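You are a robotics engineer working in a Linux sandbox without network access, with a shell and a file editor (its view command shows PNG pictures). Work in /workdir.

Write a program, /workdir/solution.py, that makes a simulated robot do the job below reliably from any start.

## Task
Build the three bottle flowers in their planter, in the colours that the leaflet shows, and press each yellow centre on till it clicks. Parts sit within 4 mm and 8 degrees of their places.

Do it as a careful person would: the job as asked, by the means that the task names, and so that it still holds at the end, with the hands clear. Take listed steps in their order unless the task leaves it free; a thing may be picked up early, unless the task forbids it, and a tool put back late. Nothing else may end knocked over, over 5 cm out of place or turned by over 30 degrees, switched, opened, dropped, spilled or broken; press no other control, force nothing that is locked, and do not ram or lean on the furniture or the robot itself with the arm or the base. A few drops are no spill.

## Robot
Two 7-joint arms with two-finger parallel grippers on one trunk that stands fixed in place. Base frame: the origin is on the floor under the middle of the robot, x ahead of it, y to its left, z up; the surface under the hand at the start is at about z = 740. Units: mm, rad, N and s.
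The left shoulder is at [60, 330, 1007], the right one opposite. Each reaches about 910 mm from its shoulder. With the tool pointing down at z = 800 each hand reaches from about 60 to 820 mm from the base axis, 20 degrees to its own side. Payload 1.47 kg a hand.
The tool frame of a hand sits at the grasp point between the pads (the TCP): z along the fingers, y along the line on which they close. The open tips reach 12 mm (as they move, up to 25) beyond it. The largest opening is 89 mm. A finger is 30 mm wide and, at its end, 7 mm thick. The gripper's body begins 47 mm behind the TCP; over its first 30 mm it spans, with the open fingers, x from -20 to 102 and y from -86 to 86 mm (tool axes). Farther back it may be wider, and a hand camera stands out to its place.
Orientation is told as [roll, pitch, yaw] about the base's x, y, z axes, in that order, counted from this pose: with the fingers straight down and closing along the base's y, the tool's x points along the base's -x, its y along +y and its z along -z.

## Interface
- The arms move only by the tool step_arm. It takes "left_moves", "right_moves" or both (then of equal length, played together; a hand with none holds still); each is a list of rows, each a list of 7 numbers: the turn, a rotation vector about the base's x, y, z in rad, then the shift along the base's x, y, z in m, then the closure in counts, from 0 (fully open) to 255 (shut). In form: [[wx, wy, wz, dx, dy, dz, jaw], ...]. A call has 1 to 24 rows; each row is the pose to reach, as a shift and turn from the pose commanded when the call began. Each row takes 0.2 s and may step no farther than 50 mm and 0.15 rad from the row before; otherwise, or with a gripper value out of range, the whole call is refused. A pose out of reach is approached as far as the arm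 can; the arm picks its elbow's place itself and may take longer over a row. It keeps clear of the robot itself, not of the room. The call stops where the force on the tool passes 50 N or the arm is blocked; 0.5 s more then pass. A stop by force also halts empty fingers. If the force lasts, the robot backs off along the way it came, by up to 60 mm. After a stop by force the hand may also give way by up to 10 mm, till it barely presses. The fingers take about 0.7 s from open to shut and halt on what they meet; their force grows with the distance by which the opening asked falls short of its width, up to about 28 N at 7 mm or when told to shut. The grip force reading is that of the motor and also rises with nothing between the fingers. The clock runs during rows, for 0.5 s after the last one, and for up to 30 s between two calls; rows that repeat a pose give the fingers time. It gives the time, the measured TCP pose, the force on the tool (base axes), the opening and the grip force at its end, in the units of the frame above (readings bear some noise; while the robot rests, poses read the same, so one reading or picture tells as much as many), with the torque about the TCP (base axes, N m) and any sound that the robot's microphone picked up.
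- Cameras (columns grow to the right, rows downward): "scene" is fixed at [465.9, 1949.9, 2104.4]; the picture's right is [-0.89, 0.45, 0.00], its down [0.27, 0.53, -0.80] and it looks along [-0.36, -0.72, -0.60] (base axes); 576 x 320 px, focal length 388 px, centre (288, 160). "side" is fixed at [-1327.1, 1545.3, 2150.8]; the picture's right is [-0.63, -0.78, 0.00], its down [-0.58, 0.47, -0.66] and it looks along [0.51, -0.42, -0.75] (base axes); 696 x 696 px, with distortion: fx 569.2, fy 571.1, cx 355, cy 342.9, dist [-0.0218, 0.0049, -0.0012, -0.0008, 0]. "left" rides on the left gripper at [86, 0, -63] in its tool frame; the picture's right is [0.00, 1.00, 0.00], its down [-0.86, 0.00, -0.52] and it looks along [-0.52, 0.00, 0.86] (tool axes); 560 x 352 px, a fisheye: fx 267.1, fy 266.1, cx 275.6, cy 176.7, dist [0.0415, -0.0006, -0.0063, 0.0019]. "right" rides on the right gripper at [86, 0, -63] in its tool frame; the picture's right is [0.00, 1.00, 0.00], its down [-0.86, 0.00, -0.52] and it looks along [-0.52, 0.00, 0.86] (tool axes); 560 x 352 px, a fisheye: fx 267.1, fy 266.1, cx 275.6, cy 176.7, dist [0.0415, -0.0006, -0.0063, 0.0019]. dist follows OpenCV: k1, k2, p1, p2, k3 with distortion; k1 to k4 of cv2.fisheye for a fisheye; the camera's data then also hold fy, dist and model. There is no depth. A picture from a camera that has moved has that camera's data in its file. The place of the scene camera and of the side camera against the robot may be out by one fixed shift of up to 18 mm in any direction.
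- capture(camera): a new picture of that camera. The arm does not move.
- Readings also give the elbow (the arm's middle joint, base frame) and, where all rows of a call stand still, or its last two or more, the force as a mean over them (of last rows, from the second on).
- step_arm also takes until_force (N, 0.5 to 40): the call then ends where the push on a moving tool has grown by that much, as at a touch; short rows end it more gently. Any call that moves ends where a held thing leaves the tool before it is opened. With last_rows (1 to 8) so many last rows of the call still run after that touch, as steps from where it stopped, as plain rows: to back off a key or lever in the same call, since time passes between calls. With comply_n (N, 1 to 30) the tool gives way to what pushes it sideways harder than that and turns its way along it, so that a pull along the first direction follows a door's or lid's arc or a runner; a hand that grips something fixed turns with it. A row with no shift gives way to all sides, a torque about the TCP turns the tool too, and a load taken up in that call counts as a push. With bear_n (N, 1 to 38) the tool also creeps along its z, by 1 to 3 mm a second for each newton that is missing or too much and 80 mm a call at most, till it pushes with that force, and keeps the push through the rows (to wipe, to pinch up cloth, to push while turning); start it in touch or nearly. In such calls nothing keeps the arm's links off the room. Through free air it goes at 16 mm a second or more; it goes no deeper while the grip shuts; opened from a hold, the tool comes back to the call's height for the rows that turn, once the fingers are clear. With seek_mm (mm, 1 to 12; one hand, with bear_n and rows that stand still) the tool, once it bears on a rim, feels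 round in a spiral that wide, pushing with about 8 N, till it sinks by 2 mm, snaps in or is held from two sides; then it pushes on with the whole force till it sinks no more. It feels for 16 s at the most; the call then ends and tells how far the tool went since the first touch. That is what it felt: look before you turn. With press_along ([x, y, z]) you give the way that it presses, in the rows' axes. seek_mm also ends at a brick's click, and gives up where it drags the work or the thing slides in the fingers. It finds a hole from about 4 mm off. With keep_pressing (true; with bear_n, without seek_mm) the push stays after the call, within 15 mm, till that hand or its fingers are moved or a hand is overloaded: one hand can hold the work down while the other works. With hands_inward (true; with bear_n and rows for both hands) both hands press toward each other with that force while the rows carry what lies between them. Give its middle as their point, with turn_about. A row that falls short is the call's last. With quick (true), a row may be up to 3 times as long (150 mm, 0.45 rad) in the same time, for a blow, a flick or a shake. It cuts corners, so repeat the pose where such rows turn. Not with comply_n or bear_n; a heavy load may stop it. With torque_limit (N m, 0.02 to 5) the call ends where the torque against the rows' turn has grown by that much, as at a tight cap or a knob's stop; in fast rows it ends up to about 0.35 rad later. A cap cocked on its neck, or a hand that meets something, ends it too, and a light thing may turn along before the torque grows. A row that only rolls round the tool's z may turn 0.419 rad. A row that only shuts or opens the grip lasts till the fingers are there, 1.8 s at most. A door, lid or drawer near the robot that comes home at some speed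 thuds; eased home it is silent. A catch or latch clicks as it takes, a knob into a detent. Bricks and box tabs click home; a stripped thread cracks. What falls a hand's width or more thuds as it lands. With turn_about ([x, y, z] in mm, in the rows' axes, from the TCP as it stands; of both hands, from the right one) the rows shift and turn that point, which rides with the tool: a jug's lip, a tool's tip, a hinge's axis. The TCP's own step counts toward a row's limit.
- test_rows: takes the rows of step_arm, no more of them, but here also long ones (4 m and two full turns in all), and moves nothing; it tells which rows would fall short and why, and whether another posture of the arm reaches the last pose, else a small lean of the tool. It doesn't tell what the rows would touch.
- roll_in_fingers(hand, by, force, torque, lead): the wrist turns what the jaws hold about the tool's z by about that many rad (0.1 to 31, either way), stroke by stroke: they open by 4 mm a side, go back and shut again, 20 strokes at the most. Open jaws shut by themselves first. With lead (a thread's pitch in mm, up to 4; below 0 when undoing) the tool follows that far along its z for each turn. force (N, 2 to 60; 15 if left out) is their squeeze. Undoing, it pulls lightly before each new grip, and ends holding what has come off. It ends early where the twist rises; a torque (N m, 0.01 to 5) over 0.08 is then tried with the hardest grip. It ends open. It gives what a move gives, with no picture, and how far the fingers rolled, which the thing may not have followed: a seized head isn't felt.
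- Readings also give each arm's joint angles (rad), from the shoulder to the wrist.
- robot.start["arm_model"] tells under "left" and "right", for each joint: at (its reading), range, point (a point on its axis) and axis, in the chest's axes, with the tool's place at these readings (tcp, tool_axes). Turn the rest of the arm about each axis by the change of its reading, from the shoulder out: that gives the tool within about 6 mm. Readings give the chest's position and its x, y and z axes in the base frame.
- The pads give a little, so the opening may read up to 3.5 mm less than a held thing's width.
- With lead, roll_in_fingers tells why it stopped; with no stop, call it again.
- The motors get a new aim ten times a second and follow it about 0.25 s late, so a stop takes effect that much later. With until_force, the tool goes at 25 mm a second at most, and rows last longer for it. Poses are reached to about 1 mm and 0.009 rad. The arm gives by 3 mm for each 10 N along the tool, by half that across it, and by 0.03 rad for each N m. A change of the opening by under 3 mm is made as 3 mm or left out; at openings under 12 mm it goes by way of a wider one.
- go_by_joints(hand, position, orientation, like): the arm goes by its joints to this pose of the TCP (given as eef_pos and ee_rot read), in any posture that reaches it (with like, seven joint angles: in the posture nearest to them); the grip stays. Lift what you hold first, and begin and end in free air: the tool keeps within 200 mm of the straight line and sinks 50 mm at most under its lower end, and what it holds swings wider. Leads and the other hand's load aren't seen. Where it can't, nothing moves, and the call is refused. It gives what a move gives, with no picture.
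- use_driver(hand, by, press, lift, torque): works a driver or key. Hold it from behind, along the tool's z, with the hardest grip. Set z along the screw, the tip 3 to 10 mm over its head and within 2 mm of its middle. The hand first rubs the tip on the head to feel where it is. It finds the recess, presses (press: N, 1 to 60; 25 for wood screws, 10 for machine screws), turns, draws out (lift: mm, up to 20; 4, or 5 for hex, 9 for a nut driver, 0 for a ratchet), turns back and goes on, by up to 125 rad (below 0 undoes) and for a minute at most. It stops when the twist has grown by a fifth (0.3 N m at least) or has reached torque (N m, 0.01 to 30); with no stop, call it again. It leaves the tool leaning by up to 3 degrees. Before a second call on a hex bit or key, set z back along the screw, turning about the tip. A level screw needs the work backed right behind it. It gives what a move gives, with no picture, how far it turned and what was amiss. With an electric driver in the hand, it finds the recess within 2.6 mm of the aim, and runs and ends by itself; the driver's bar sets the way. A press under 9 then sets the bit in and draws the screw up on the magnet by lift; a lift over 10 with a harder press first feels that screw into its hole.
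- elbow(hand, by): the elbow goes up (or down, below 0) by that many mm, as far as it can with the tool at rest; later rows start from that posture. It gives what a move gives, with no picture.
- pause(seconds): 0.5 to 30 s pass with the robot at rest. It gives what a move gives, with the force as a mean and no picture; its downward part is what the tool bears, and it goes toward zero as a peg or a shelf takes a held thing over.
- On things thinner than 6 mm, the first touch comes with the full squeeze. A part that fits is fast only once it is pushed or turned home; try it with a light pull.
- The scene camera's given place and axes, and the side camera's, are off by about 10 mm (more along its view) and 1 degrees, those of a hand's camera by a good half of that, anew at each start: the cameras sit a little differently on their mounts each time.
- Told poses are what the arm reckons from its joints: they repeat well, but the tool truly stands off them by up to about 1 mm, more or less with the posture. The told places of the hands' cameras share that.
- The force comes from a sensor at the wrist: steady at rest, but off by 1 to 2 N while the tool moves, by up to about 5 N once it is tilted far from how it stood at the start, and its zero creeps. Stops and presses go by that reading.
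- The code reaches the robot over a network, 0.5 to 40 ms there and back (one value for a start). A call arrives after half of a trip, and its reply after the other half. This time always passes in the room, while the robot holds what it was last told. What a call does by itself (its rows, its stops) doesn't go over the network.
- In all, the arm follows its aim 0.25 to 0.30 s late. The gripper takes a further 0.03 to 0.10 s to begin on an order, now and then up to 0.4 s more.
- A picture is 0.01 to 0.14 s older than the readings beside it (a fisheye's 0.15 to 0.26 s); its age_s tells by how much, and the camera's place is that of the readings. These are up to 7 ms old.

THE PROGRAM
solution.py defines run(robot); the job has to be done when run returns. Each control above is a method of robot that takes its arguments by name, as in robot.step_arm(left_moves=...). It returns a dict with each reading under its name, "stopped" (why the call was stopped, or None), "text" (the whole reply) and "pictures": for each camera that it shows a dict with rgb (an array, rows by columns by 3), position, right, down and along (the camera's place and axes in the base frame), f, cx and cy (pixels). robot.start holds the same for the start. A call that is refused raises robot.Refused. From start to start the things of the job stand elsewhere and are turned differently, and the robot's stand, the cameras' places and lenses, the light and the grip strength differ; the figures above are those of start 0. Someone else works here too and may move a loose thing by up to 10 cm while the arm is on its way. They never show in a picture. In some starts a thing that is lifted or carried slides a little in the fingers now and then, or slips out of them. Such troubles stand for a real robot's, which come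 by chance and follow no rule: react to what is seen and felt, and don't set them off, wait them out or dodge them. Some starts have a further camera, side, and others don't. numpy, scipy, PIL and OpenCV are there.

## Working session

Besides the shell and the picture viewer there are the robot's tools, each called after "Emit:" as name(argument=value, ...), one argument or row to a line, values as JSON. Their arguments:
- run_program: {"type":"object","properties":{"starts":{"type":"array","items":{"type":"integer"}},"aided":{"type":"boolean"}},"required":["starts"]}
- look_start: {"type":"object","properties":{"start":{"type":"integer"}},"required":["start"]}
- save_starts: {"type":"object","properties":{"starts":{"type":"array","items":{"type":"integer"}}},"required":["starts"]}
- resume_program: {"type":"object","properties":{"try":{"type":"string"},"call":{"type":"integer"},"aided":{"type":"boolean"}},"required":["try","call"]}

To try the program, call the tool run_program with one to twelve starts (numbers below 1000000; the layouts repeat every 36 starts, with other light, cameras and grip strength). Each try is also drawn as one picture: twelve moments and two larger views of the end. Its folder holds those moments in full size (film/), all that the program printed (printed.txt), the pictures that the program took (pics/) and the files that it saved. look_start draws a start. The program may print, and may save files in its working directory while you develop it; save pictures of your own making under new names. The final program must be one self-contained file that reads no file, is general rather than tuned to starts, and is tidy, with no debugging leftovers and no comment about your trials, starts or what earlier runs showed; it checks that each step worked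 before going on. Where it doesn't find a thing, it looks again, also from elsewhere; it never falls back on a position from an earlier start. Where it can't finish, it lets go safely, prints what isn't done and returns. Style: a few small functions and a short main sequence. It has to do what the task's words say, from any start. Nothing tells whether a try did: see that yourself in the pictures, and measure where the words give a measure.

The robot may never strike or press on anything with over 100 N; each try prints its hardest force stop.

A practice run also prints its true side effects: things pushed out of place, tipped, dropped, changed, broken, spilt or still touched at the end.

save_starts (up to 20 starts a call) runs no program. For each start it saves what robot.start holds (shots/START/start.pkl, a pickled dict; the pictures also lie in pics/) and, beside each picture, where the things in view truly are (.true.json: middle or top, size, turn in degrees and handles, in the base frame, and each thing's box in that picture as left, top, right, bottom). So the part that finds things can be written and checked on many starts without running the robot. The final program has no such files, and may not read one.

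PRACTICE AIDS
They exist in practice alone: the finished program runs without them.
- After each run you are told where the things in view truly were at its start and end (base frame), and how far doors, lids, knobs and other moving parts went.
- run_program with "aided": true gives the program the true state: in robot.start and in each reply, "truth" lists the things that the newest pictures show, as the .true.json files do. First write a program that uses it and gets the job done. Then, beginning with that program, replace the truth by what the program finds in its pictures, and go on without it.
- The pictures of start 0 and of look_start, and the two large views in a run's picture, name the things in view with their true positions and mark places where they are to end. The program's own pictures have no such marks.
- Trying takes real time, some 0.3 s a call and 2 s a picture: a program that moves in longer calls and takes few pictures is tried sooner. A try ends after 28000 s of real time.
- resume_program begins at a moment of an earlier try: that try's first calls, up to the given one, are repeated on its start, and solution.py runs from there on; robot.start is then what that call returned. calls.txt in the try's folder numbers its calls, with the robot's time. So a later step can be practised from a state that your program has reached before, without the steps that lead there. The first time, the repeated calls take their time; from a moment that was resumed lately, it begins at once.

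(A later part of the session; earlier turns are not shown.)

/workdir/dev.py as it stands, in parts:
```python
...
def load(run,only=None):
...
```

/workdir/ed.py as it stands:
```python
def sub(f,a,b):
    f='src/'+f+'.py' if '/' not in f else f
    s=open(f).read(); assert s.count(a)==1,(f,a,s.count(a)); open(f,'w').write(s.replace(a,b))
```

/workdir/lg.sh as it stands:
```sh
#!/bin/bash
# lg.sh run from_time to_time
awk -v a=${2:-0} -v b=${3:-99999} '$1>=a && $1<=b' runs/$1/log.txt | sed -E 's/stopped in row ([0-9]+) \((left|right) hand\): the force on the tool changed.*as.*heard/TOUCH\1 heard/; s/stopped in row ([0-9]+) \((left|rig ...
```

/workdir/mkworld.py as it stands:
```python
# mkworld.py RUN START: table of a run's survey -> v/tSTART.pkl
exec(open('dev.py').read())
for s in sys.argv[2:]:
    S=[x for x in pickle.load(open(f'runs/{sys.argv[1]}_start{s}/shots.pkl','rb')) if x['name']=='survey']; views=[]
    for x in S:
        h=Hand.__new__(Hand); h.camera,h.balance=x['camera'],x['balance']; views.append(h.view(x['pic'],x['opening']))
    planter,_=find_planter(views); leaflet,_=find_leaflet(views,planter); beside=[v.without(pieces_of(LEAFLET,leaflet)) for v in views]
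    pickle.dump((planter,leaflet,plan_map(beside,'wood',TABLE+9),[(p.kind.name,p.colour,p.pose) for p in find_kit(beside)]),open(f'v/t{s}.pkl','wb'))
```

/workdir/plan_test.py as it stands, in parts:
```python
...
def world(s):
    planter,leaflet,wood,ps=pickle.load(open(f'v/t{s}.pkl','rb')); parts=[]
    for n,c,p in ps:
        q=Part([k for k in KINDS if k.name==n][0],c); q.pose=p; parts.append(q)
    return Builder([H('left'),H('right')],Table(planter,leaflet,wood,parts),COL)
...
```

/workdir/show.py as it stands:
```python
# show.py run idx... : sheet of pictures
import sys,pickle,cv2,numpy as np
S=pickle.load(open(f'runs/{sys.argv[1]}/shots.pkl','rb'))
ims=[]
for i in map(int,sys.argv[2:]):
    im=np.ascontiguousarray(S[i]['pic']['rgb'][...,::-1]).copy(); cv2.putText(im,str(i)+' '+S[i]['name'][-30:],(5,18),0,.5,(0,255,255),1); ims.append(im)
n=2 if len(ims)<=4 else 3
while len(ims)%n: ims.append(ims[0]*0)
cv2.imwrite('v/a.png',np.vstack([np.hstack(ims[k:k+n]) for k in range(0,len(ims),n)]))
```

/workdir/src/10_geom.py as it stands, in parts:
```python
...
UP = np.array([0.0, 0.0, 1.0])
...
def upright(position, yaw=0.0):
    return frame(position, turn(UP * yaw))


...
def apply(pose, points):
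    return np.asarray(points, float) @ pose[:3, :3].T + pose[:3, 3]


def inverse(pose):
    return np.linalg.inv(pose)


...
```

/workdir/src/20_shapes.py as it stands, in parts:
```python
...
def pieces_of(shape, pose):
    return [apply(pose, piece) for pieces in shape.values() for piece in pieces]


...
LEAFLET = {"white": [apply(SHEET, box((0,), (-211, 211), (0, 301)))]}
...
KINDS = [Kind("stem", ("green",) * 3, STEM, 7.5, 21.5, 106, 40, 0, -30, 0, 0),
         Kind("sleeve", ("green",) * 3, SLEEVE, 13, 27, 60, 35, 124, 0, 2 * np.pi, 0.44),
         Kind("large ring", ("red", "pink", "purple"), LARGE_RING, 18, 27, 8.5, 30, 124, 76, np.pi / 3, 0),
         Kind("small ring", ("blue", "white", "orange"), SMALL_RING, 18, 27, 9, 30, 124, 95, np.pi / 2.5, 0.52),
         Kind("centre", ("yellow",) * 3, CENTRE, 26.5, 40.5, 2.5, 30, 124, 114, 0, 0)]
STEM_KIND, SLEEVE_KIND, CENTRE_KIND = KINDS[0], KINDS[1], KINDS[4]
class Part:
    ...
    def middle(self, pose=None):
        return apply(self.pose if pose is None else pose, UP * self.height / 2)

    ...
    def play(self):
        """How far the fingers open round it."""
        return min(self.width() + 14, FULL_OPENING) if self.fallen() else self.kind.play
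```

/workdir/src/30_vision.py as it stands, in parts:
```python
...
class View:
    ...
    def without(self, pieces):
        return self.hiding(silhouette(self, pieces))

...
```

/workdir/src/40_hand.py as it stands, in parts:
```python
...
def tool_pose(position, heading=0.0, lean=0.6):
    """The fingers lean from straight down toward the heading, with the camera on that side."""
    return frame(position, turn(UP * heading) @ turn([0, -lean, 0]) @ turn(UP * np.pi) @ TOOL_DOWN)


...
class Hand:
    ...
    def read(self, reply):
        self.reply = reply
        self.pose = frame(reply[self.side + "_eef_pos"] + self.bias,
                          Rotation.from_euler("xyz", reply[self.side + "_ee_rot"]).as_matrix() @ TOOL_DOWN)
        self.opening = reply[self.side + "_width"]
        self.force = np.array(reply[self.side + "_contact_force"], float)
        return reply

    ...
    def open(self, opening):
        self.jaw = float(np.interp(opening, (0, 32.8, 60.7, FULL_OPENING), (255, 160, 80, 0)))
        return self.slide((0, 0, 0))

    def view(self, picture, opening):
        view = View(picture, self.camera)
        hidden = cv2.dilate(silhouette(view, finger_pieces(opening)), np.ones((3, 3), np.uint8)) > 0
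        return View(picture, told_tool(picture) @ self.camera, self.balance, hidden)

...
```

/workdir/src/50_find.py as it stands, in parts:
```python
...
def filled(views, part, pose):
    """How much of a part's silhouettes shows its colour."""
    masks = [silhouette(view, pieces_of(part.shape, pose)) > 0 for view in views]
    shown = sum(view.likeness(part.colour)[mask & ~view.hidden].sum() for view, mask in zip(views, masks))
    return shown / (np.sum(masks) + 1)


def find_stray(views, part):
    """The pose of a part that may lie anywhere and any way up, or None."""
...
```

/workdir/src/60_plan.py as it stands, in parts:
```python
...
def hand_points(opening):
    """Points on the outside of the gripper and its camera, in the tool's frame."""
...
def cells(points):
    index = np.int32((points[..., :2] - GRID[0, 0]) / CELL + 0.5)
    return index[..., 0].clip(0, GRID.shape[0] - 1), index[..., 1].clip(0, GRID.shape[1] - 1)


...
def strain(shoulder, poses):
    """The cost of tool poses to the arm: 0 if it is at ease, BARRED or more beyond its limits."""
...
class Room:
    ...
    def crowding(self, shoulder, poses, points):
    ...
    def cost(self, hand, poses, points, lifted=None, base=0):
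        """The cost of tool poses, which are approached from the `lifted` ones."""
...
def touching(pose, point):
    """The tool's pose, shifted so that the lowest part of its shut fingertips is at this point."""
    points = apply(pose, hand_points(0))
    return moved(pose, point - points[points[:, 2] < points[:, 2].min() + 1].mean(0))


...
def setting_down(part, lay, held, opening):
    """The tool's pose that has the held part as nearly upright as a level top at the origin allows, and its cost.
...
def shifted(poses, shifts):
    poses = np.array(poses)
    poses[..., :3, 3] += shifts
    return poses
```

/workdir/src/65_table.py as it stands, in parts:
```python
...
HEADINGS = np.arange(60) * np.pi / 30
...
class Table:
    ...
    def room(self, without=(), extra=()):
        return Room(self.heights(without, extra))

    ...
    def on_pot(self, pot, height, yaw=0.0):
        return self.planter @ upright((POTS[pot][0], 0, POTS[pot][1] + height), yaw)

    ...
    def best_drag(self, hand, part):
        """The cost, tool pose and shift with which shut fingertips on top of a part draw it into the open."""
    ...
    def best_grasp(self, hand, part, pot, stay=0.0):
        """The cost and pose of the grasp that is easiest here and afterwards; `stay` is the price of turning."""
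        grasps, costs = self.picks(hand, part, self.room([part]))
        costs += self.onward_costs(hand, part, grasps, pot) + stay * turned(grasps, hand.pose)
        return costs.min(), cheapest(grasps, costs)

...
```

```bash
cd /workdir; f(){ awk -v a=$2 -v b=$3 '$1>=a && $1<=b' runs/$1/log.txt | sed -E 's/(\. )+//; s/ +/ /g' | cut -c1-210; }; f 026_start120 818 848; echo; f 026_start120 880 904; echo; f 026_start126 283 305; echo; f 026_start126 1048 1063
```

```text
 818 l [572. 439.7 861.2] h-58 l18 F [ 0.5 -1.2 -0.2] w 27.0 elb57 j6 0.7 
 818 pic 90
 819 l [559.5 385. 841.1] h-59 l18 F [ 0.5 -1. -0.1] w 27.0 elb55 j6 0.6 
 820 l [559.6 385.6 821.7] h-59 l18 F [ 0.1 -0.9 -0.4] w 27.0 elb65 j6 0.6 
 820 pic 91
 820 settle ['red'] [559.3 385.2 739.8] ax[-0.2 0.5] yaw 25 d [ 0.3 0.2 -0.2] share 0.95
 820 fit ['red'] [559.3 385.2 739.8] ax[-0.2 0.5] yaw 25 d [0. 0. 0.] share 0.94
 820 grip red large ring
 822 l [559.2 385.1 800.5] h-59 l17 F [ 0.2 -1.1 -0.2] w 27.0 elb68 j6 0.5 
 825 l [559.2 385.7 776.3] h-59 l17 F [ 1.1 -0.8 1.6] w 27.0 elb78 j6 0.4 
 827 l [558.7 385.9 775.2] h-58 l17 F [ 0.7 -1.1 0.2] w 16.3 elb78 j6 0.4 
 829 l [559. 385.6 805.2] h-58 l17 F [ 0.3 -1. -0.7] w 16.3 elb66 j6 0.5 
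 829 pic 92
 829 fit ['red'] [-10.3 0. 34. ] ax[ 0.3 -0. -1. ] yaw -98 d [ 0.1 -0.3 -0.9] share 0.89
 829 settle ['red'] [-10.3 0. 33.9] ax[ 0.3 -0. -1. ] yaw -98 d [ 0. -0. -0.] share 0.89
 829 fit ['red'] [-10.3 0. 34. ] ax[ 0.3 -0. -1. ] yaw -98 d [0. 0. 0.] share 0.89
 829 put_on 0
 829 bring 0
 831 l [559.1 385.7 943.2] h-58 l17 F [ 0.6 -0.6 0.3] w 16.3 elb17 j6 0.9 
 832 l [ 550.6 251.1 1002. ] h-60 l17 F [ 1.1 -1. -0.7] w 16.3 elb21 j6 1.0 
 834 l [ 534.2 -18.4 1001.5] h-62 l17 F [ 0.4 -0.8 -0.7] w 16.3 elb76 j6 0.9 
 837 l [ 525.4 -144.1 1001.8] h-63 l17 F [ 0.5 -0.8 -0.2] w 16.3 elb181 j6 1.3 
 838 l [ 525.4 -144.1 1001.7] h-63 l17 F [ 0.4 -0.8 -0.4] w 16.3 elb181 j6 1.3 
 839 l [ 528.4 -142.4 1009.5] h-63 l17 F [ 0.6 -1. -0.4] w 16.3 elb177 j6 1.3 
 840 l [ 528.1 -142.6 1009.5] h-63 l17 F [ 0.4 -1. -0.3] w 16.3 elb177 j6 1.3 
 841 l [ 527.5 -143.2 1009.6] h-63 l17 F [ 0.4 -0.7 -0.2] w 16.3 elb185 j6 1.4 
 842 l [ 527.5 -143.3 1009.7] h-63 l17 F [ 0.3 -0.8 -0.3] w 16.3 elb185 j6 1.4 
 843 l [ 528.8 -141.8 1013.9] h-63 l17 F [ 0.7 -1. -0.1] w 16.3 elb178 j6 1.3 
 844 l [ 528.5 -142. 1014. ] h-63 l17 F [ 0.7 -1. -0.3] w 16.3 elb178 j6 1.3 
 845 l [ 527.8 -142.5 1014.4] h-63 l17 F [ 0.7 -0.8 -0.7] w 16.3 elb182 j6 1.4 
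 846 l [ 527.9 -142.5 1014.4] h-63 l17 F [ 0.9 -0.6 -0.6] w 16.3 elb182 j6 1.4 
 846 l [ 528.6 -141.8 1018.5] h-63 l17 F [ 0.3 -0.8 -0.2] w 16.3 elb181 j6 1.4 
 848 l [ 528.6 -141.7 1018.4] h-63 l17 F [ 0.2 -0.8 -0.2] w 16.3 elb181 j6 1.4 
 848 SETBACK the arm did not get there
 848 SETBACK the arm did not get there
 848 SETBACK the arm did not get there
 848 put_aside

 880 l [399.1 -85.5 776.7] h-101 l18 F [ 1. -0.8 2.1] w 27.0 elb169 j6 0.5 
 881 l [398.7 -85.4 775.9] h-101 l18 F [ 0.6 -0.4 -0.1] w 17.1 elb169 j6 0.5 
 884 l [399.2 -85.6 806.1] h-101 l18 F [ 0.6 -0.2 -0.5] w 17.1 elb167 j6 0.6 
 884 pic 95
 884 fit ['red'] [-11. 0. 34.] ax[ 0.3 -0. -0.9] yaw -107 d [ 0.1 -0.6 -1.1] share 0.90
 884 settle ['red'] [-11. -0. 34.] ax[ 0.3 -0. -0.9] yaw -106 d [ 0. -0. -0.] share 0.90
 884 fit ['red'] [-11. 0. 34.] ax[ 0.3 -0. -0.9] yaw -107 d [0. 0. 0.] share 0.90
 884 put_on 0
 884 bring 0
 886 l [ 399.4 -85. 1047.5] h-101 l18 F [ 0.8 -0.1 -0.4] w 17.1 elb129 j6 1.1 
 887 l [ 399.9 -85.1 1047.6] h-101 l18 F [ 0.4 -0.3 -0.3] w 17.1 elb41 j6 1.1 
 889 l [ 458.2 -142.2 1066.8] h-66 l18 F [ 0.8 -1.2 -0.2] w 17.1 elb95 j6 1.1 
 890 l [ 458.2 -141.8 1066.3] h-65 l18 F [ 0.7 -0.8 -0.9] w 17.1 elb95 j6 1.1 
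 892 l [ 473.5 -154.8 1066.4] h-56 l18 F [ 0.4 -1.3 -0.2] w 17.1 elb164 j6 1.4 
 893 l [ 473.5 -154.8 1066.4] h-56 l18 F [ 0.4 -1.2 -0.1] w 17.1 elb164 j6 1.4 
 893 pic 96
 893 settle ['red'] [-11.2 0.1 34. ] ax[ 0.3 -0. -0.9] yaw -107 d [-0.1 0. 0.1] share 0.87
 893 fit ['red'] [-11. 0. 34.] ax[ 0.3 -0. -0.9] yaw -107 d [0. 0. 0.] share 0.85
 894 l [ 473.5 -155. 1066.5] h-56 l18 F [ 0.4 -1.3 -0.2] w 17.1 elb164 j6 1.4 
 895 l [ 473.5 -155. 1066.5] h-56 l18 F [ 0.4 -1.4 -0.1] w 17.1 elb164 j6 1.4 
 896 l [ 474. -154.4 1070.4] h-56 l18 F [ 0.4 -1.1 -0.4] w 17.1 elb162 j6 1.4 
 897 l [ 474.1 -154.4 1070.4] h-56 l18 F [ 0.5 -1.3 -0.3] w 17.1 elb162 j6 1.4 
 898 l [ 470.6 -156. 1071.4] h-55 l18 F [-0.1 -1.1 -0.1] w 17.1 elb159 j6 1.3 
 899 l [ 470. -156.5 1071.5] h-56 l18 F [ 0.5 -0.8 -0.3] w 17.1 elb159 j6 1.3 
 900 l [ 470.6 -155.4 1076.9] h-56 l19 F [ 0.7 -0.8 -0.2] w 17.1 elb158 j6 1.3 
 900 l [ 470.7 -155.4 1077. ] h-56 l19 F [ 0.7 -1. -0.3] w 17.1 elb158 j6 1.3 
 901 l [ 469.4 -157. 1076.9] h-56 l19 F [ 0.8 -1. -0.5] w 17.1 elb158 j6 1.3 
 902 l [ 469.3 -157. 1076.9] h-56 l19 F [ 0.5 -1.1 -0.5] w 17.1 elb158 j6 1.3 
 903 l [ 470. -156.4 1081. ] h-55 l19 F [ 0.3 -0.8 -0.5] w 17.1 elb156 j6 1.3 
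 904 l [ 469.8 -156.4 1080.8] h-55 l19 F [ 0.4 -0.9 -0.4] w 17.1 elb156 j6 1.3 
 904 SETBACK the arm did not get there
 904 SETBACK the arm did not get there
 904 SETBACK the arm did not get there
 904 put_aside

 284 r [ 520.1 -24.4 1199.8] h-41 l49 F [0.2 0. 0. ] w 7.6 elb4 j6 1.6 
 287 r [ 380.6 -480.1 1199.9] h-17 l6 F [ 0.4 -0.1 -0.1] w 7.6 elb2 j6 1.7 
 289 r [ 444.7 -355.3 1200.3] h23 l20 F [ 0.4 -0.3 -0.2] w 7.6 elb4 j6 2.1 
 292 r [ 497.9 -250.6 1198.4] h56 l42 F [ 0.3 -0.3 0. ] w 7.6 elb7 j6 2.6 
 293 r [ 497.7 -250.6 1198.3] h56 l42 F [ 0.3 -0.1 0. ] w 7.6 elb6 j6 2.6 
 294 r [ 497.5 -250.7 1199.3] h56 l42 F [ 0.3 -0.2 -0.1] w 7.6 elb6 j6 2.6 
 295 r [ 497.5 -250.6 1199.1] h56 l42 F [ 0.4 -0.3 -0.1] w 7.6 elb6 j6 2.6 
 298 r [ 380.2 -480.3 1199.8] h-17 l6 F [ 0.2 -0.1 0.1] w 7.6 elb2 j6 1.7 
 300 r [ 445.2 -355.5 1200.1] h22 l20 F [ 0.6 -0.3 0.2] w 7.6 elb4 j6 2.1 
 302 r [ 494.3 -259.1 1199.5] h53 l40 F [ 0.6 -0.3 0.1] w 7.6 elb10 j6 2.6 
 303 r [ 494.2 -259.5 1199.7] h53 l40 F [ 0.5 -0.2 0.1] w 7.6 elb14 j6 2.6 
 304 r [ 494. -259.5 1200.4] h53 l40 F [ 0.3 -0.3 0. ] w 7.6 elb12 j6 2.6 
 305 r [ 494.1 -259.5 1200.4] h53 l40 F [ 0.4 -0.3 0. ] w 7.6 elb8 j6 2.6 
 305 SETBACK the arm did not get there
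 305 SETBACK the arm did not get there
 305 SETBACK the arm did not get there
 305 put_aside

 1049 l [721.5 334.4 840.1] h-29 l16 F [-0.2 -0.2 -0.1] w 27.1 elb45 j6 0.7 
 1050 l [722.3 335. 830.6] h-29 l16 F [-0.2 -0.2 0. ] w 27.1 elb44 j6 0.7 
 1050 pic 133
 1050 settle ['purple'] [722.2 333.7 749.3] ax[ 0. -0.1] yaw -12 d [1.5 0.5 0.2] share 0.91
 1050 fit ['purple'] [722.2 333.7 749.3] ax[ 0. -0.1] yaw -12 d [0. 0. 0.] share 0.90
 1050 grip purple large ring
 1052 l [722.2 333.2 809.3] h-29 l17 F [-0.1 -0.1 0. ] w 27.1 elb47 j6 0.6 
 1055 l [722.5 333.8 785.1] h-29 l17 F [ 0. -0.2 0.6] w 27.1 elb48 j6 0.5 
 1057 l [722.4 333.9 785.1] h-29 l17 F [-0.2 -0.1 0.2] w 17.9 elb48 j6 0.5 
 1059 l [722.2 334.5 815.3] h-29 l17 F [-0.1 -0.1 -0.2] w 17.9 elb45 j6 0.6 
 1059 pic 134
 1059 fit ['purple'] [-11. -0. 34.5] ax[ 0.3 0. -0.9] yaw -159 d [-0.2 0.1 0.3] share 0.90
 1059 settle ['purple'] [-11. -0. 34.5] ax[ 0.3 0. -0.9] yaw -159 d [-0. -0. 0.] share 0.89
 1059 fit ['purple'] [-11. -0. 34.5] ax[ 0.3 0. -0.9] yaw -159 d [0. 0. 0.] share 0.90
 1059 put_on 2
 1059 bring 2
 1061 l [721.6 334.1 954.9] h-29 l17 F [-0.2 0.2 -0.1] w 0.0 elb35 j6 0.9 stopped in row 5 (left hand): the held thing left the tool; the commanded pose is now the measured one
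 1062 l [722. 334. 954.7] h-29 l17 F [ 0. -0.1 0.1] w 0.0 elb35 j6 0.9 
 1062 SETBACK the purple large ring has slipped out of the fingers
 1062 SETBACK the purple large ring has slipped out of the fingers
 1062 SETBACK the purple large ring has slipped out of the fingers
 1062 search purple large ring
 1062 look_for purple large ring
```

```bash
cd /workdir; f(){ awk -v a=$2 -v b=$3 '$1>=a && $1<=b' runs/$1/log.txt | sed -E 's/(\. )+//; s/ +/ /g' | cut -c1-210; }; f 026_start120 780 818 | grep " [rl] \[" | tail -12; f 026_start120 848 880 | grep " [rl] \["; echo; f 026_start120 904 990 | grep " [rl] \[" | head -50; ls runs/026_start120/film
```

```text
 796 l [ 525.5 -113.7 929.9] h-9 l17 F [ 0.5 -1.1 -0.2] w 12.9 elb92 j6 0.9 
 797 l [ 525. -114.6 918.3] h-9 l17 F [ 0.4 -1.3 -0.7] w 12.9 elb94 j6 0.8 
 800 l [ 525.2 -114.1 911.1] h-9 l17 F [ 0.7 -0.8 -0.1] w 12.9 elb94 j6 0.8 TOUCH
 801 l [ 525.3 -114.2 911.1] h-9 l17 F [ 0.4 -0.6 -0.5] w 27.0 elb94 j6 0.8 
 804 l [ 524.7 -114.6 1004. ] h-9 l17 F [ 0.5 -0.9 -0.4] w 27.0 elb78 j6 1.0 
 807 l [ 524.7 -114.4 1004.2] h-9 l17 F [ 0.4 -0.9 -0.3] w 27.0 elb78 j6 1.0 
 810 l [ 547.5 141.8 1004.6] h-32 l18 F [ 0.7 -1.7 -0.2] w 27.0 elb29 j6 0.8 
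 812 l [ 571.8 419.6 1004.2] h-57 l18 F [ 0.7 -0.9 -0.8] w 27.0 elb126 j6 1.1 
 813 l [ 571.5 419.5 1004.5] h-57 l18 F [ 0.4 -1.2 -0.4] w 27.0 elb51 j6 1.1 
 815 l [572.3 441.7 879.7] h-58 l18 F [ 0.4 -0.8 -0.3] w 27.0 elb101 j6 0.8 
 816 l [572.3 441.5 879.8] h-58 l18 F [ 0.6 -1.1 0. ] w 27.0 elb50 j6 0.8 
 818 l [572. 439.7 861.2] h-58 l18 F [ 0.5 -1.2 -0.2] w 27.0 elb57 j6 0.7 
 848 l [ 528.6 -141.7 1018.4] h-63 l17 F [ 0.2 -0.8 -0.2] w 16.3 elb181 j6 1.4 
 850 l [ 409.2 -88.8 1018.4] h-109 l17 F [0.6 0. 0.3] w 16.3 elb267 j6 1.4 
 852 l [ 409.9 -88.9 1018.9] h-109 l17 F [ 0.2 -0.1 -0.1] w 16.3 elb46 j6 1.1 
 854 l [399.5 -84.8 822.5] h-113 l17 F [ 0.7 -0.1 -0.5] w 16.3 elb147 j6 0.6 
 855 l [399.4 -84.9 822.5] h-113 l17 F [ 0.5 -0.6 -0.6] w 16.3 elb130 j6 0.6 
 856 l [399.9 -85. 805.8] h-113 l17 F [ 0.6 -0.7 -0.2] w 16.3 elb142 j6 0.6 
 857 l [399.9 -84.9 805.7] h-113 l17 F [ 0.6 -0.5 -0.3] w 16.3 elb137 j6 0.6 
 861 l [399.9 -85.4 775.3] h-113 l17 F [0.8 0. 0.1] w 16.3 elb177 j6 0.6 TOUCH
 862 l [400.2 -85.6 776.2] h-113 l17 F [ 1. -0.9 2.3] w 27.0 elb176 j6 0.6 
 864 l [399.4 -85.3 816.1] h-113 l17 F [ 0.3 -0.3 -0.2] w 27.0 elb174 j6 0.7 
 867 l [399.3 -85.3 816. ] h-113 l17 F [ 0.4 -0.3 -0.2] w 27.0 elb174 j6 0.7 
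 870 l [369.6 -38.2 860.4] h-102 l17 F [ 0.6 -0.5 -0.3] w 27.0 elb148 j6 0.6 
 871 l [369.8 -38.4 861. ] h-102 l17 F [ 0.6 -0.6 -0.2] w 27.0 elb48 j6 0.6 
 873 l [399.4 -85. 821. ] h-102 l17 F [ 0.5 -0.4 -0.4] w 27.0 elb135 j6 0.5 
 874 l [399.5 -85.1 821.1] h-102 l17 F [ 0.4 -0.6 -0.4] w 27.0 elb135 j6 0.5 
 876 l [398.2 -85.7 800.3] h-101 l18 F [ 0.1 -0.2 -0.5] w 27.0 elb155 j6 0.5 
 877 l [398.3 -85.7 800.5] h-101 l18 F [ 0. -0.5 -0.3] w 27.0 elb139 j6 0.5 
 880 l [399.1 -85.5 776.7] h-101 l18 F [ 1. -0.8 2.1] w 27.0 elb169 j6 0.5 

 904 l [ 469.8 -156.4 1080.8] h-55 l19 F [ 0.4 -0.9 -0.4] w 17.1 elb156 j6 1.3 
 906 l [ 424.1 -92.5 1080.9] h-10 l18 F [ 0.7 -1.4 -0.2] w 17.1 elb120 j6 1.4 
 908 l [ 424.5 -92.4 1080.8] h-10 l18 F [ 0.1 -1. -0.1] w 17.1 elb50 j6 1.2 
 910 l [399.8 -61.4 982.9] h14 l18 F [ 0.7 -1.1 0.2] w 17.1 elb65 j6 1.1 
 912 l [400.1 -61.5 806.3] h14 l18 F [ 0.7 -1. -0.2] w 17.1 elb164 j6 1.1 
 913 l [400.2 -61.6 806.1] h14 l18 F [ 0.4 -0.7 0.4] w 17.1 elb164 j6 1.1 
 917 l [400. -61.4 775.6] h14 l18 F [ 0.4 -0.9 0.5] w 17.1 elb188 j6 1.1 TOUCH
 918 l [400. -61.5 776.1] h14 l18 F [ 0.6 -1.2 2. ] w 27.4 elb188 j6 1.1 
 920 l [400. -61.2 816.2] h14 l18 F [ 0.8 -1. -0.1] w 27.4 elb184 j6 1.1 
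 923 l [399.9 -61.1 816.1] h14 l18 F [ 0.7 -1.1 -0.2] w 27.4 elb184 j6 1.1 
 925 l [353.7 -25.9 861.4] h6 l26 F [ 0.5 -1.7 -0.2] w 27.4 elb162 j6 1.1 
 926 l [353.2 -25.7 861.9] h6 l26 F [ 0.4 -1.4 -0.3] w 27.4 elb52 j6 0.7 
 928 l [397.4 -62. 881.8] h6 l26 F [ 0.5 -1. -0.1] w 27.4 elb109 j6 1.0 
 929 l [397.4 -61.9 881.7] h6 l26 F [ 0.6 -1.5 -0.2] w 27.4 elb89 j6 0.9 
 932 l [397.4 -63. 800.1] h8 l25 F [ 0. -1.3 -0.3] w 27.4 elb169 j6 1.1 
 933 l [397.5 -63. 800.2] h8 l25 F [-0.1 -1.3 -0.3] w 27.4 elb169 j6 1.1 
 936 l [397.2 -64.5 776.7] h8 l25 F [ 0.8 -0.7 2.5] w 27.4 elb192 j6 1.1 
 937 l [397. -64.8 776.2] h8 l26 F [ 1. -0.9 2. ] w 16.7 elb192 j6 1.1 
 940 l [397.4 -63.8 805.4] h8 l25 F [ 0.7 -1.2 -0.5] w 16.7 elb189 j6 1.1 
 942 l [404.4 -76.1 976.6] h7 l26 F [ 0.4 -1.7 -0.8] w 16.7 elb166 j6 1.3 
 943 l [404.4 -76.5 977.1] h7 l26 F [ 1. -1.6 0. ] w 16.7 elb57 j6 1.0 
 944 l [ 443.1 -129.3 976.9] h0 l25 F [ 0.5 -1. -0.1] w 16.7 elb197 j6 1.5 
 945 l [ 442.9 -129.2 977.4] h0 l25 F [ 0.6 -1.3 -0.3] w 16.7 elb197 j6 1.5 
 947 l [ 424.5 -98.5 1181.4] h1 l25 F [ 0.7 -1.9 -0.2] w 16.7 elb105 j6 1.6 
 948 l [ 424.8 -98.7 1180.5] h1 l25 F [ 0.6 -1.6 -0.4] w 16.7 elb106 j6 1.6 
 949 l [ 425.3 -97.8 1184. ] h1 l25 F [ 0.6 -1.4 -0.2] w 16.7 elb108 j6 1.7 
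 950 l [ 425.1 -97.9 1184.2] h1 l25 F [ 0.4 -1.6 -0.3] w 16.7 elb109 j6 1.7 
 955 l [ 379.9 480.6 1199.7] h17 l6 F [ 0.6 -0.8 0. ] w 16.7 elb2 j6 1.7 
 957 l [ 411.5 235.3 1199.6] h9 l13 F [-0.2 -0.6 -0.1] w 16.7 elb79 j6 1.5 
 959 l [ 446.1 -28.2 1200.2] h1 l21 F [ 0.5 -1.1 -0.3] w 16.7 elb7 j6 1.4 
 961 l [ 464.3 -162. 1107. ] h-3 l25 F [ 0.4 -1.1 -0.4] w 16.7 elb80 j6 1.4 
 962 l [ 464.4 -161.8 1107.1] h-3 l25 F [ 0.6 -1.1 -0.5] w 16.7 elb41 j6 1.3 
 964 l [ 465.8 -164.2 978. ] h-3 l25 F [ 0.5 -1.3 -0.4] w 16.7 elb49 j6 1.0 
 966 l [ 458.5 -213. 961.7] h-3 l25 F [ 0.4 -1.4 -0.5] w 16.7 elb52 j6 1.1 
 968 l [ 503.6 -205.8 961.4] h-3 l25 F [ 0.3 -1.6 -0.3] w 16.7 elb51 j6 1.1 
 970 l [ 503.6 -205.5 952.8] h-3 l25 F [ 0.4 -1.4 -0.3] w 16.7 elb50 j6 1.1 
 975 l [ 503.6 -205.7 934.5] h-3 l25 F [ 0.8 -1.6 0.2] w 16.7 elb51 j6 1.0 
 977 l [ 503.6 -205.7 908.4] h-3 l25 F [ 0.4 -1.4 -0.6] w 16.3 elb53 j6 1.0 
 980 l [ 503.4 -205.5 898.7] h-3 l25 F [ 0.6 -1.3 0.4] w 16.3 elb52 j6 1.0 TOUCH
 982 l [ 503.3 -205.5 899.1] h-3 l25 F [ 0.5 -1.5 1.4] w 27.0 elb52 j6 1.0 
 984 l [ 503.9 -205.1 969.7] h-3 l25 F [ 0.4 -1.5 -0.7] w 27.0 elb47 j6 1.1 
 987 l [ 493.5 -147.7 1100.2] h-2 l24 F [ 0.8 -1.6 -0.7] w 27.0 elb35 j6 1.3 
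 989 l [ 445. 118.2 1099.1] h6 l16 F [ 0.5 -1.2 -0.5] w 27.0 elb36 j6 1.2 
00_0s.png
01_35s.png
02_109s.png
03_157s.png
04_245s.png
05_340s.png
06_527s.png
07_727s.png
08_899s.png
09_1053s.png
10_1296s.png
11_1493s.png
```

```bash
cd /workdir; python3 mkworld.py 026 124 125 126 127; ./lg.sh 026_start127 858 1100 | grep "settle\|drag\|rearr" | tail -8; cat > t127.py <<'E'
__name__='x'; exec(open('plan_test.py').read())
B=world(127); T=B.table
for k in KINDS:
    for pot,p in enumerate([p for p in T.parts if p.kind is k]):
        if k is CENTRE_KIND and pot==0: part=p; continue
        p.pot=pot; p.pose=T.on_pot(pot,k.seat,k.yaw)
part.pose=upright((557,-22,740)); room=T.room([part]); top=part.middle()+UP*7
for h in B.hands:
    print(h.side,T.best_grasp(h,part,0)[0],T.best_grasp(h,part,None)[0])
    for lean in (0.3,.6,.9,1.1):
        tools=np.array([touching(tool_pose(top,hd,lean),top) for hd in np.radians(np.arange(-90,91,15))])
        print(lean,strain(h.shoulder,tools).round(0),room.crowding(h.shoulder,shifted(tools,UP*2),hand_points(0)).round())
tool=touching(tool_pose(top,0,.9),top); P=apply(tool,hand_points(0))+UP*2; bad=P[:,2]<room.levels[0][cells(P)]; print(hand_points(0)[bad], P[bad],room.levels[0][cells(P)][bad])
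E
python3 t127.py
```

```text
 983 settle ['yellow'] [680.4 -481.8 738.8] ax[-4.4 -0.2] yaw 2 d [0.9 -1.8 -1.5] share 0.88
 992 settle ['yellow'] [-8.8 -0.1 28.4] ax[0.3 0. -1.] yaw 145 d [-0. -0. 0.] share 0.90
 1000 settle ['yellow'] [-8.6 -0. 28.] ax[0.3 0. -1.] yaw 144 d [0.2 0. -0.4] share 0.80
 1002 settle ['yellow'] [-8.5 -0.1 28.1] ax[0.3 0. -1.] yaw 145 d [0.3 -0.1 -0.4] share 0.77
 1004 settle ['yellow'] [-8.5 -0. 28.1] ax[0.3 0. -1.] yaw 145 d [0.3 -0. -0.3] share 0.73
 1021 settle ['yellow'] [603.2 24.2 934.1] ax[0. -0.] yaw 1 d [0.2 0.5 0.] share 0.90
 1021 rearrange yellow centre
 1021 drag yellow centre
left 100.0 100.0
0.3 [0. 0. 0. 0. 0. 0. 0. 0. 0. 0. 0. 0. 1.] [205. 205. 205. 205. 105. 105. 104. 104. 104. 105. 205. 205. 205.]
0.6 [  0.   0.   1. 102. 102. 102.   1.   0.   0.   0.   0.   1.   1.] [205. 205. 104. 104. 104. 104. 104. 104. 104. 104. 104. 205. 205.]
0.9 [  1.   1. 103. 206. 207. 103.   2.   1.   1.   1.   1. 102. 103.] [205. 205. 104. 104. 104. 104. 104. 104. 104. 104. 104. 104. 104.]
1.1 [  1. 102. 204. 206. 207. 204. 102.   1.   1.   1.   1.   1. 103.] [205. 205. 104. 104. 104. 104. 104. 104. 104. 104. 104. 205. 205.]
right 100.0 100.0
0.3 [1. 0. 0. 0. 0. 0. 0. 1. 1. 1. 0. 0. 0.] [205. 205. 205. 205. 105. 105. 104. 104. 104. 105. 205. 205. 205.]
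0.6 [  1.   1.   0.   0.   0.   0.   1. 102. 102. 103.   1.   0.   0.] [205. 205. 104. 104. 104. 104. 104. 104. 104. 104. 104. 205. 205.]
0.9 [102.   1.   1.   1.   1.   1. 102. 204. 208. 205. 102.   1.   1.] [205. 205. 104. 104. 104. 104. 104. 104. 104. 104. 104. 104. 104.]
1.1 [102.   1.   1.   1.   1.   2. 103. 205. 208. 205. 203. 102.   1.] [205. 205. 104. 104. 104. 104. 104. 104. 104. 104. 104. 205. 205.]
[[ 96.4  -27.   -48.  ]
 [105.2  -27.   -56.67]
 [105.2  -27.   -48.  ]
 [105.2  -18.   -48.  ]
 [114.   -27.   -56.67]
 [114.   -27.   -48.  ]
 [114.   -18.   -48.  ]] [[569.31   5.   886.53]
 [567.99   5.   898.81]
 [574.78   5.   893.43]
 [574.78  -4.   893.43]
 [573.46   5.   905.71]
 [580.25   5.   900.32]
 [580.25  -4.   900.32]] [909.51 909.51 909.51 909.51 909.51 928.47 909.51]
```

```bash
cd /workdir; python3 - <<'E'
from ed import sub
sub('65_table','''        tools = np.array([touching(tool_pose(top, heading, lean), top)
                          for heading in HEADINGS[::3] for lean in (0, 0.3, 0.6, 0.9, 1.1)])
''','''        tools = np.array([touching(tool_pose(top, heading, lean) @ upright((0, 0, 0), roll), top)
                          for heading in HEADINGS[::2] for lean in (0.3, 0.6, 0.9) for roll in (0, -0.8, 0.8, -1.6, 1.6)])
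        tools = tools[np.argsort(room.cost(hand, shifted(tools, UP * 2), hand_points(0)))[:50]]
''')
sub('65_table','''        return 4 * np.array([setting_down(part, part.pose, held, part.play())[1] for held in inverse(grasps) @ part.pose])''','''        return np.array([4 * setting_down(part, part.pose, inverse(grasp) @ part.pose, part.play())[1]
                         for grasp in grasps])''')
E
cat >> t127.py <<'E'
for h in B.hands:
    t=time.time(); c,tool,shift=T.best_drag(h,part); print(c,tool.round(2),shift,time.time()-t)
E
python3 t127.py | tail -8; (python3 rec_test.py 4 2 24 > o1.txt 2>&1 & (python3 rec_test.py 3 2 16) > o2.txt 2>&1; wait); grep "drag\|fails" o1.txt o2.txt
```

```text
2.828665902785358 [[  0.43  -0.45   0.78 547.69]
 [ -0.72  -0.7    0.   -26.6 ]
 [  0.55  -0.56  -0.62 780.08]
 [  0.     0.     0.     1.  ]] [-45.   0.   0.] 0.6709043979644775
101.59138060829463 [[ -0.43  -0.74   0.52 549.52]
 [ -0.9    0.36  -0.23 -18.9 ]
 [ -0.02  -0.56  -0.83 778.75]
 [  0.     0.     0.     1.  ]] [-45.   0.   0.] 0.7620925903320312
o1.txt:123:[45 55] t3.1 drag5.5 move7.6>1.7 move2.3>0.1 other1.2 other0.8 PUT0.1 26s
o1.txt:40:[ -7 100] t0.0 drag8.2 PUT5.7 2s
o1.txt:118:[19 58] t3.1 drag101.5 STUCK 5s
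o1.txt:centre fails 1
o2.txt:53:[43 80] t2.9 drag10.9 drag4.5 move8.2>1.6 move6.1>1.5 other0.5 PUT0.1 21s
o2.txt:118:[-23  73] t2.9 drag101.4 STUCK 4s
o2.txt:46:[-80  83] t3.1 drag1.4 move7.0>1.6 PUT0.0 6s
o2.txt:small ring fails 1
```

```bash
cd /workdir; ./lg.sh 026_start124 876 1000 | grep -v "^ *[0-9]* [lr] \[" | head -30; sed -n 1,60p src/30_vision.py
```

```text
 876 DROP white small ring [550.7 82.3 974.7] ax[-0. -0.2] yaw -8
 880 SETBACK the white small ring has slipped out of the fingers
 880 SETBACK the white small ring has slipped out of the fingers
 880 SETBACK the white small ring has slipped out of the fingers
 880 search white small ring
 880 look_for white small ring
 886 pic 113
 892 pic 114
 897 pic 115
 897 settle ['white'] [163. 299.1 798.9] ax[-1. 0. 0.1] yaw -89 d [-1.2 6.4 53.9] share 0.30
 897 settle ['white'] [195.6 234.1 838.1] ax[-10. -1.5] yaw 49 d [-4. -1.6 93.1] share 0.40
 897 settle ['white'] [199.7 307.8 842.9] ax[6.6 17.] yaw 3 d [-8.3 -8.2 97.9] share 0.23
 897 settle ['white'] [538.6 90.7 896.6] ax[-13.1 -8.1] yaw 3 d [5.6 -0.7 151.6] share 0.30
 897 look_for white small ring
 935 pic 116
 951 pic 117
 966 pic 118
 966 settle ['white'] [483.8 -1.9 741.] ax[6.1 2.1] yaw 45 d [-6.7 1.8 -4.] share 0.34
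 966 settle ['white'] [355.7 -111.5 748.1] ax[18.1 -27.5] yaw 25 d [-11.7 -2. 3.1] share 0.51
 966 settle ['white'] [283.9 207. 769.1] ax[-0.8 -0. -0.6] yaw 146 d [-6.1 -2.7 24.1] share 0.28
 966 settle ['white'] [276.7 121.6 754.7] ax[-0.2 0.1 -1.] yaw 143 d [-13.3 -2.6 9.7] share 0.23
 966 look_for white small ring
# ---------------------------------------------------------------- pictures

# Hue, half width of the hue band and least saturation, with the table top taken as grey.
HUES = {"blue": (217, 22, 0.25), "purple": (272, 22, 0.2), "pink": (338, 13, 0.2),
        "red": (2, 7, 0.42), "orange": (23, 7, 0.55), "yellow": (50, 11, 0.45),
        "green": (112, 45, 0.22), "clay": (14, 6.5, 0.4), "wood": (34, 8, 0.25)}


class View:
    """One fisheye picture with the pose of its camera."""

    def __init__(self, picture, pose, balance=np.ones(3), hidden=None):
        self.picture, self.pose, self.hidden = picture, pose, hidden
        self.rgb = picture["rgb"].astype(np.float32) * np.float32(balance)
        self.focal = np.array([picture["f"], picture["fy"]])
        self.middle = np.array([picture["cx"], picture["cy"]])
        self.hsv = cv2.cvtColor(cv2.GaussianBlur(self.rgb, (0, 0), 0.8), cv2.COLOR_RGB2HSV)
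        self.maps = {}

    def stretch(self, angle):
        return np.polyval([*self.picture["dist"][::-1], 1.0], angle * angle)

    def local(self, points):
        return (np.asarray(points, float) - self.pose[:3, 3]) @ self.pose[:3, :3]

    def project(self, points):
        local = self.local(points)
        radius = np.hypot(local[..., 0], local[..., 1])[..., None] + 1e-9
        angle = np.minimum(np.arctan2(radius, local[..., 2:]), 1.5)
        return self.middle + self.focal * local[..., :2] / radius * angle * self.stretch(angle)

    def rays(self, pixels):
        flat = (np.asarray(pixels, float) - self.middle) / self.focal
        angle = radius = np.linalg.norm(flat, axis=-1, keepdims=True) + 1e-9
        for _ in range(5):
            angle = radius / self.stretch(angle)
        return np.concatenate([flat / radius * np.sin(angle), np.cos(angle)], -1) @ self.pose[:3, :3].T

    def at_height(self, pixels, height):
        rays = self.rays(pixels)
        return self.pose[:3, 3] + rays * (height - self.pose[2, 3]) / np.minimum(rays[..., 2:], -1e-3)

    def sees(self, pixels):
        """Which of these pixels lie within the picture and beside the fingers."""
        rows, columns = self.rgb.shape[:2]
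        x, y = np.moveaxis(np.round(pixels).astype(int), -1, 0)
        inside = (x > 3) & (x < columns - 4) & (y > 3) & (y < rows - 4)
        inside &= np.linalg.norm((pixels - self.middle) / self.focal, axis=-1) < 1.08
        if self.hidden is not None:
            inside &= ~self.hidden[y.clip(0, rows - 1), x.clip(0, columns - 1)]
        return inside

    def in_frame(self, pose):
        """The same picture for work in another frame."""
        view = copy(self)
        view.pose = inverse(pose) @ self.pose
        return view

    def hiding(self, mask):
        """The same picture with these pixels left out."""
```

```bash
cd /workdir; cat > t124.py <<'E'
__name__='x'; exec(open('plan_test.py').read())
B=world(124); T=B.table; S=pickle.load(open('runs/026_start124/shots.pkl','rb'))
def V(i):
    x=S[i]; h=Hand.__new__(Hand); h.camera,h.balance=x['camera'],x['balance']; return h.view(x['pic'],x['opening']).without(pieces_of(LEAFLET,T.leaflet))
part=[p for p in T.parts if p.colour=='white'][0]
_s=settle
def settle(*a):
    r=_s(*a); print('  ',r[0][:3,3],r[0][:3,2],'%.2f'%r[1],'%.2f'%filled(a[0],part,r[0])); return r
for idx in ((113,114,115),(116,117,118)):
    p=find_stray([V(i) for i in idx],part); print(idx,None if p is None else part.middle(p))
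E
python3 t124.py; python3 show.py 026_start124 113 114 115 116
```

```text
   [163.01 299.09 798.88] [-1.    0.01  0.08] 0.30 0.72
   [548.23  82.45 905.22] [-0.06  0.08  0.99] 0.84 0.59
(113, 114, 115) [547.69  83.21 914.17]
   [483.83  -1.85 740.99] [0.11 0.04 0.99] 0.34 0.18
   [ 355.72 -111.54  748.13] [ 0.32 -0.48  0.82] 0.51 0.23
   [303.21 -18.79 751.03] [ 0.01 -0.19  0.98] 0.34 0.10
   [283.94 207.03 769.14] [-0.78 -0.02 -0.62] 0.28 0.12
(116, 117, 118) None
```

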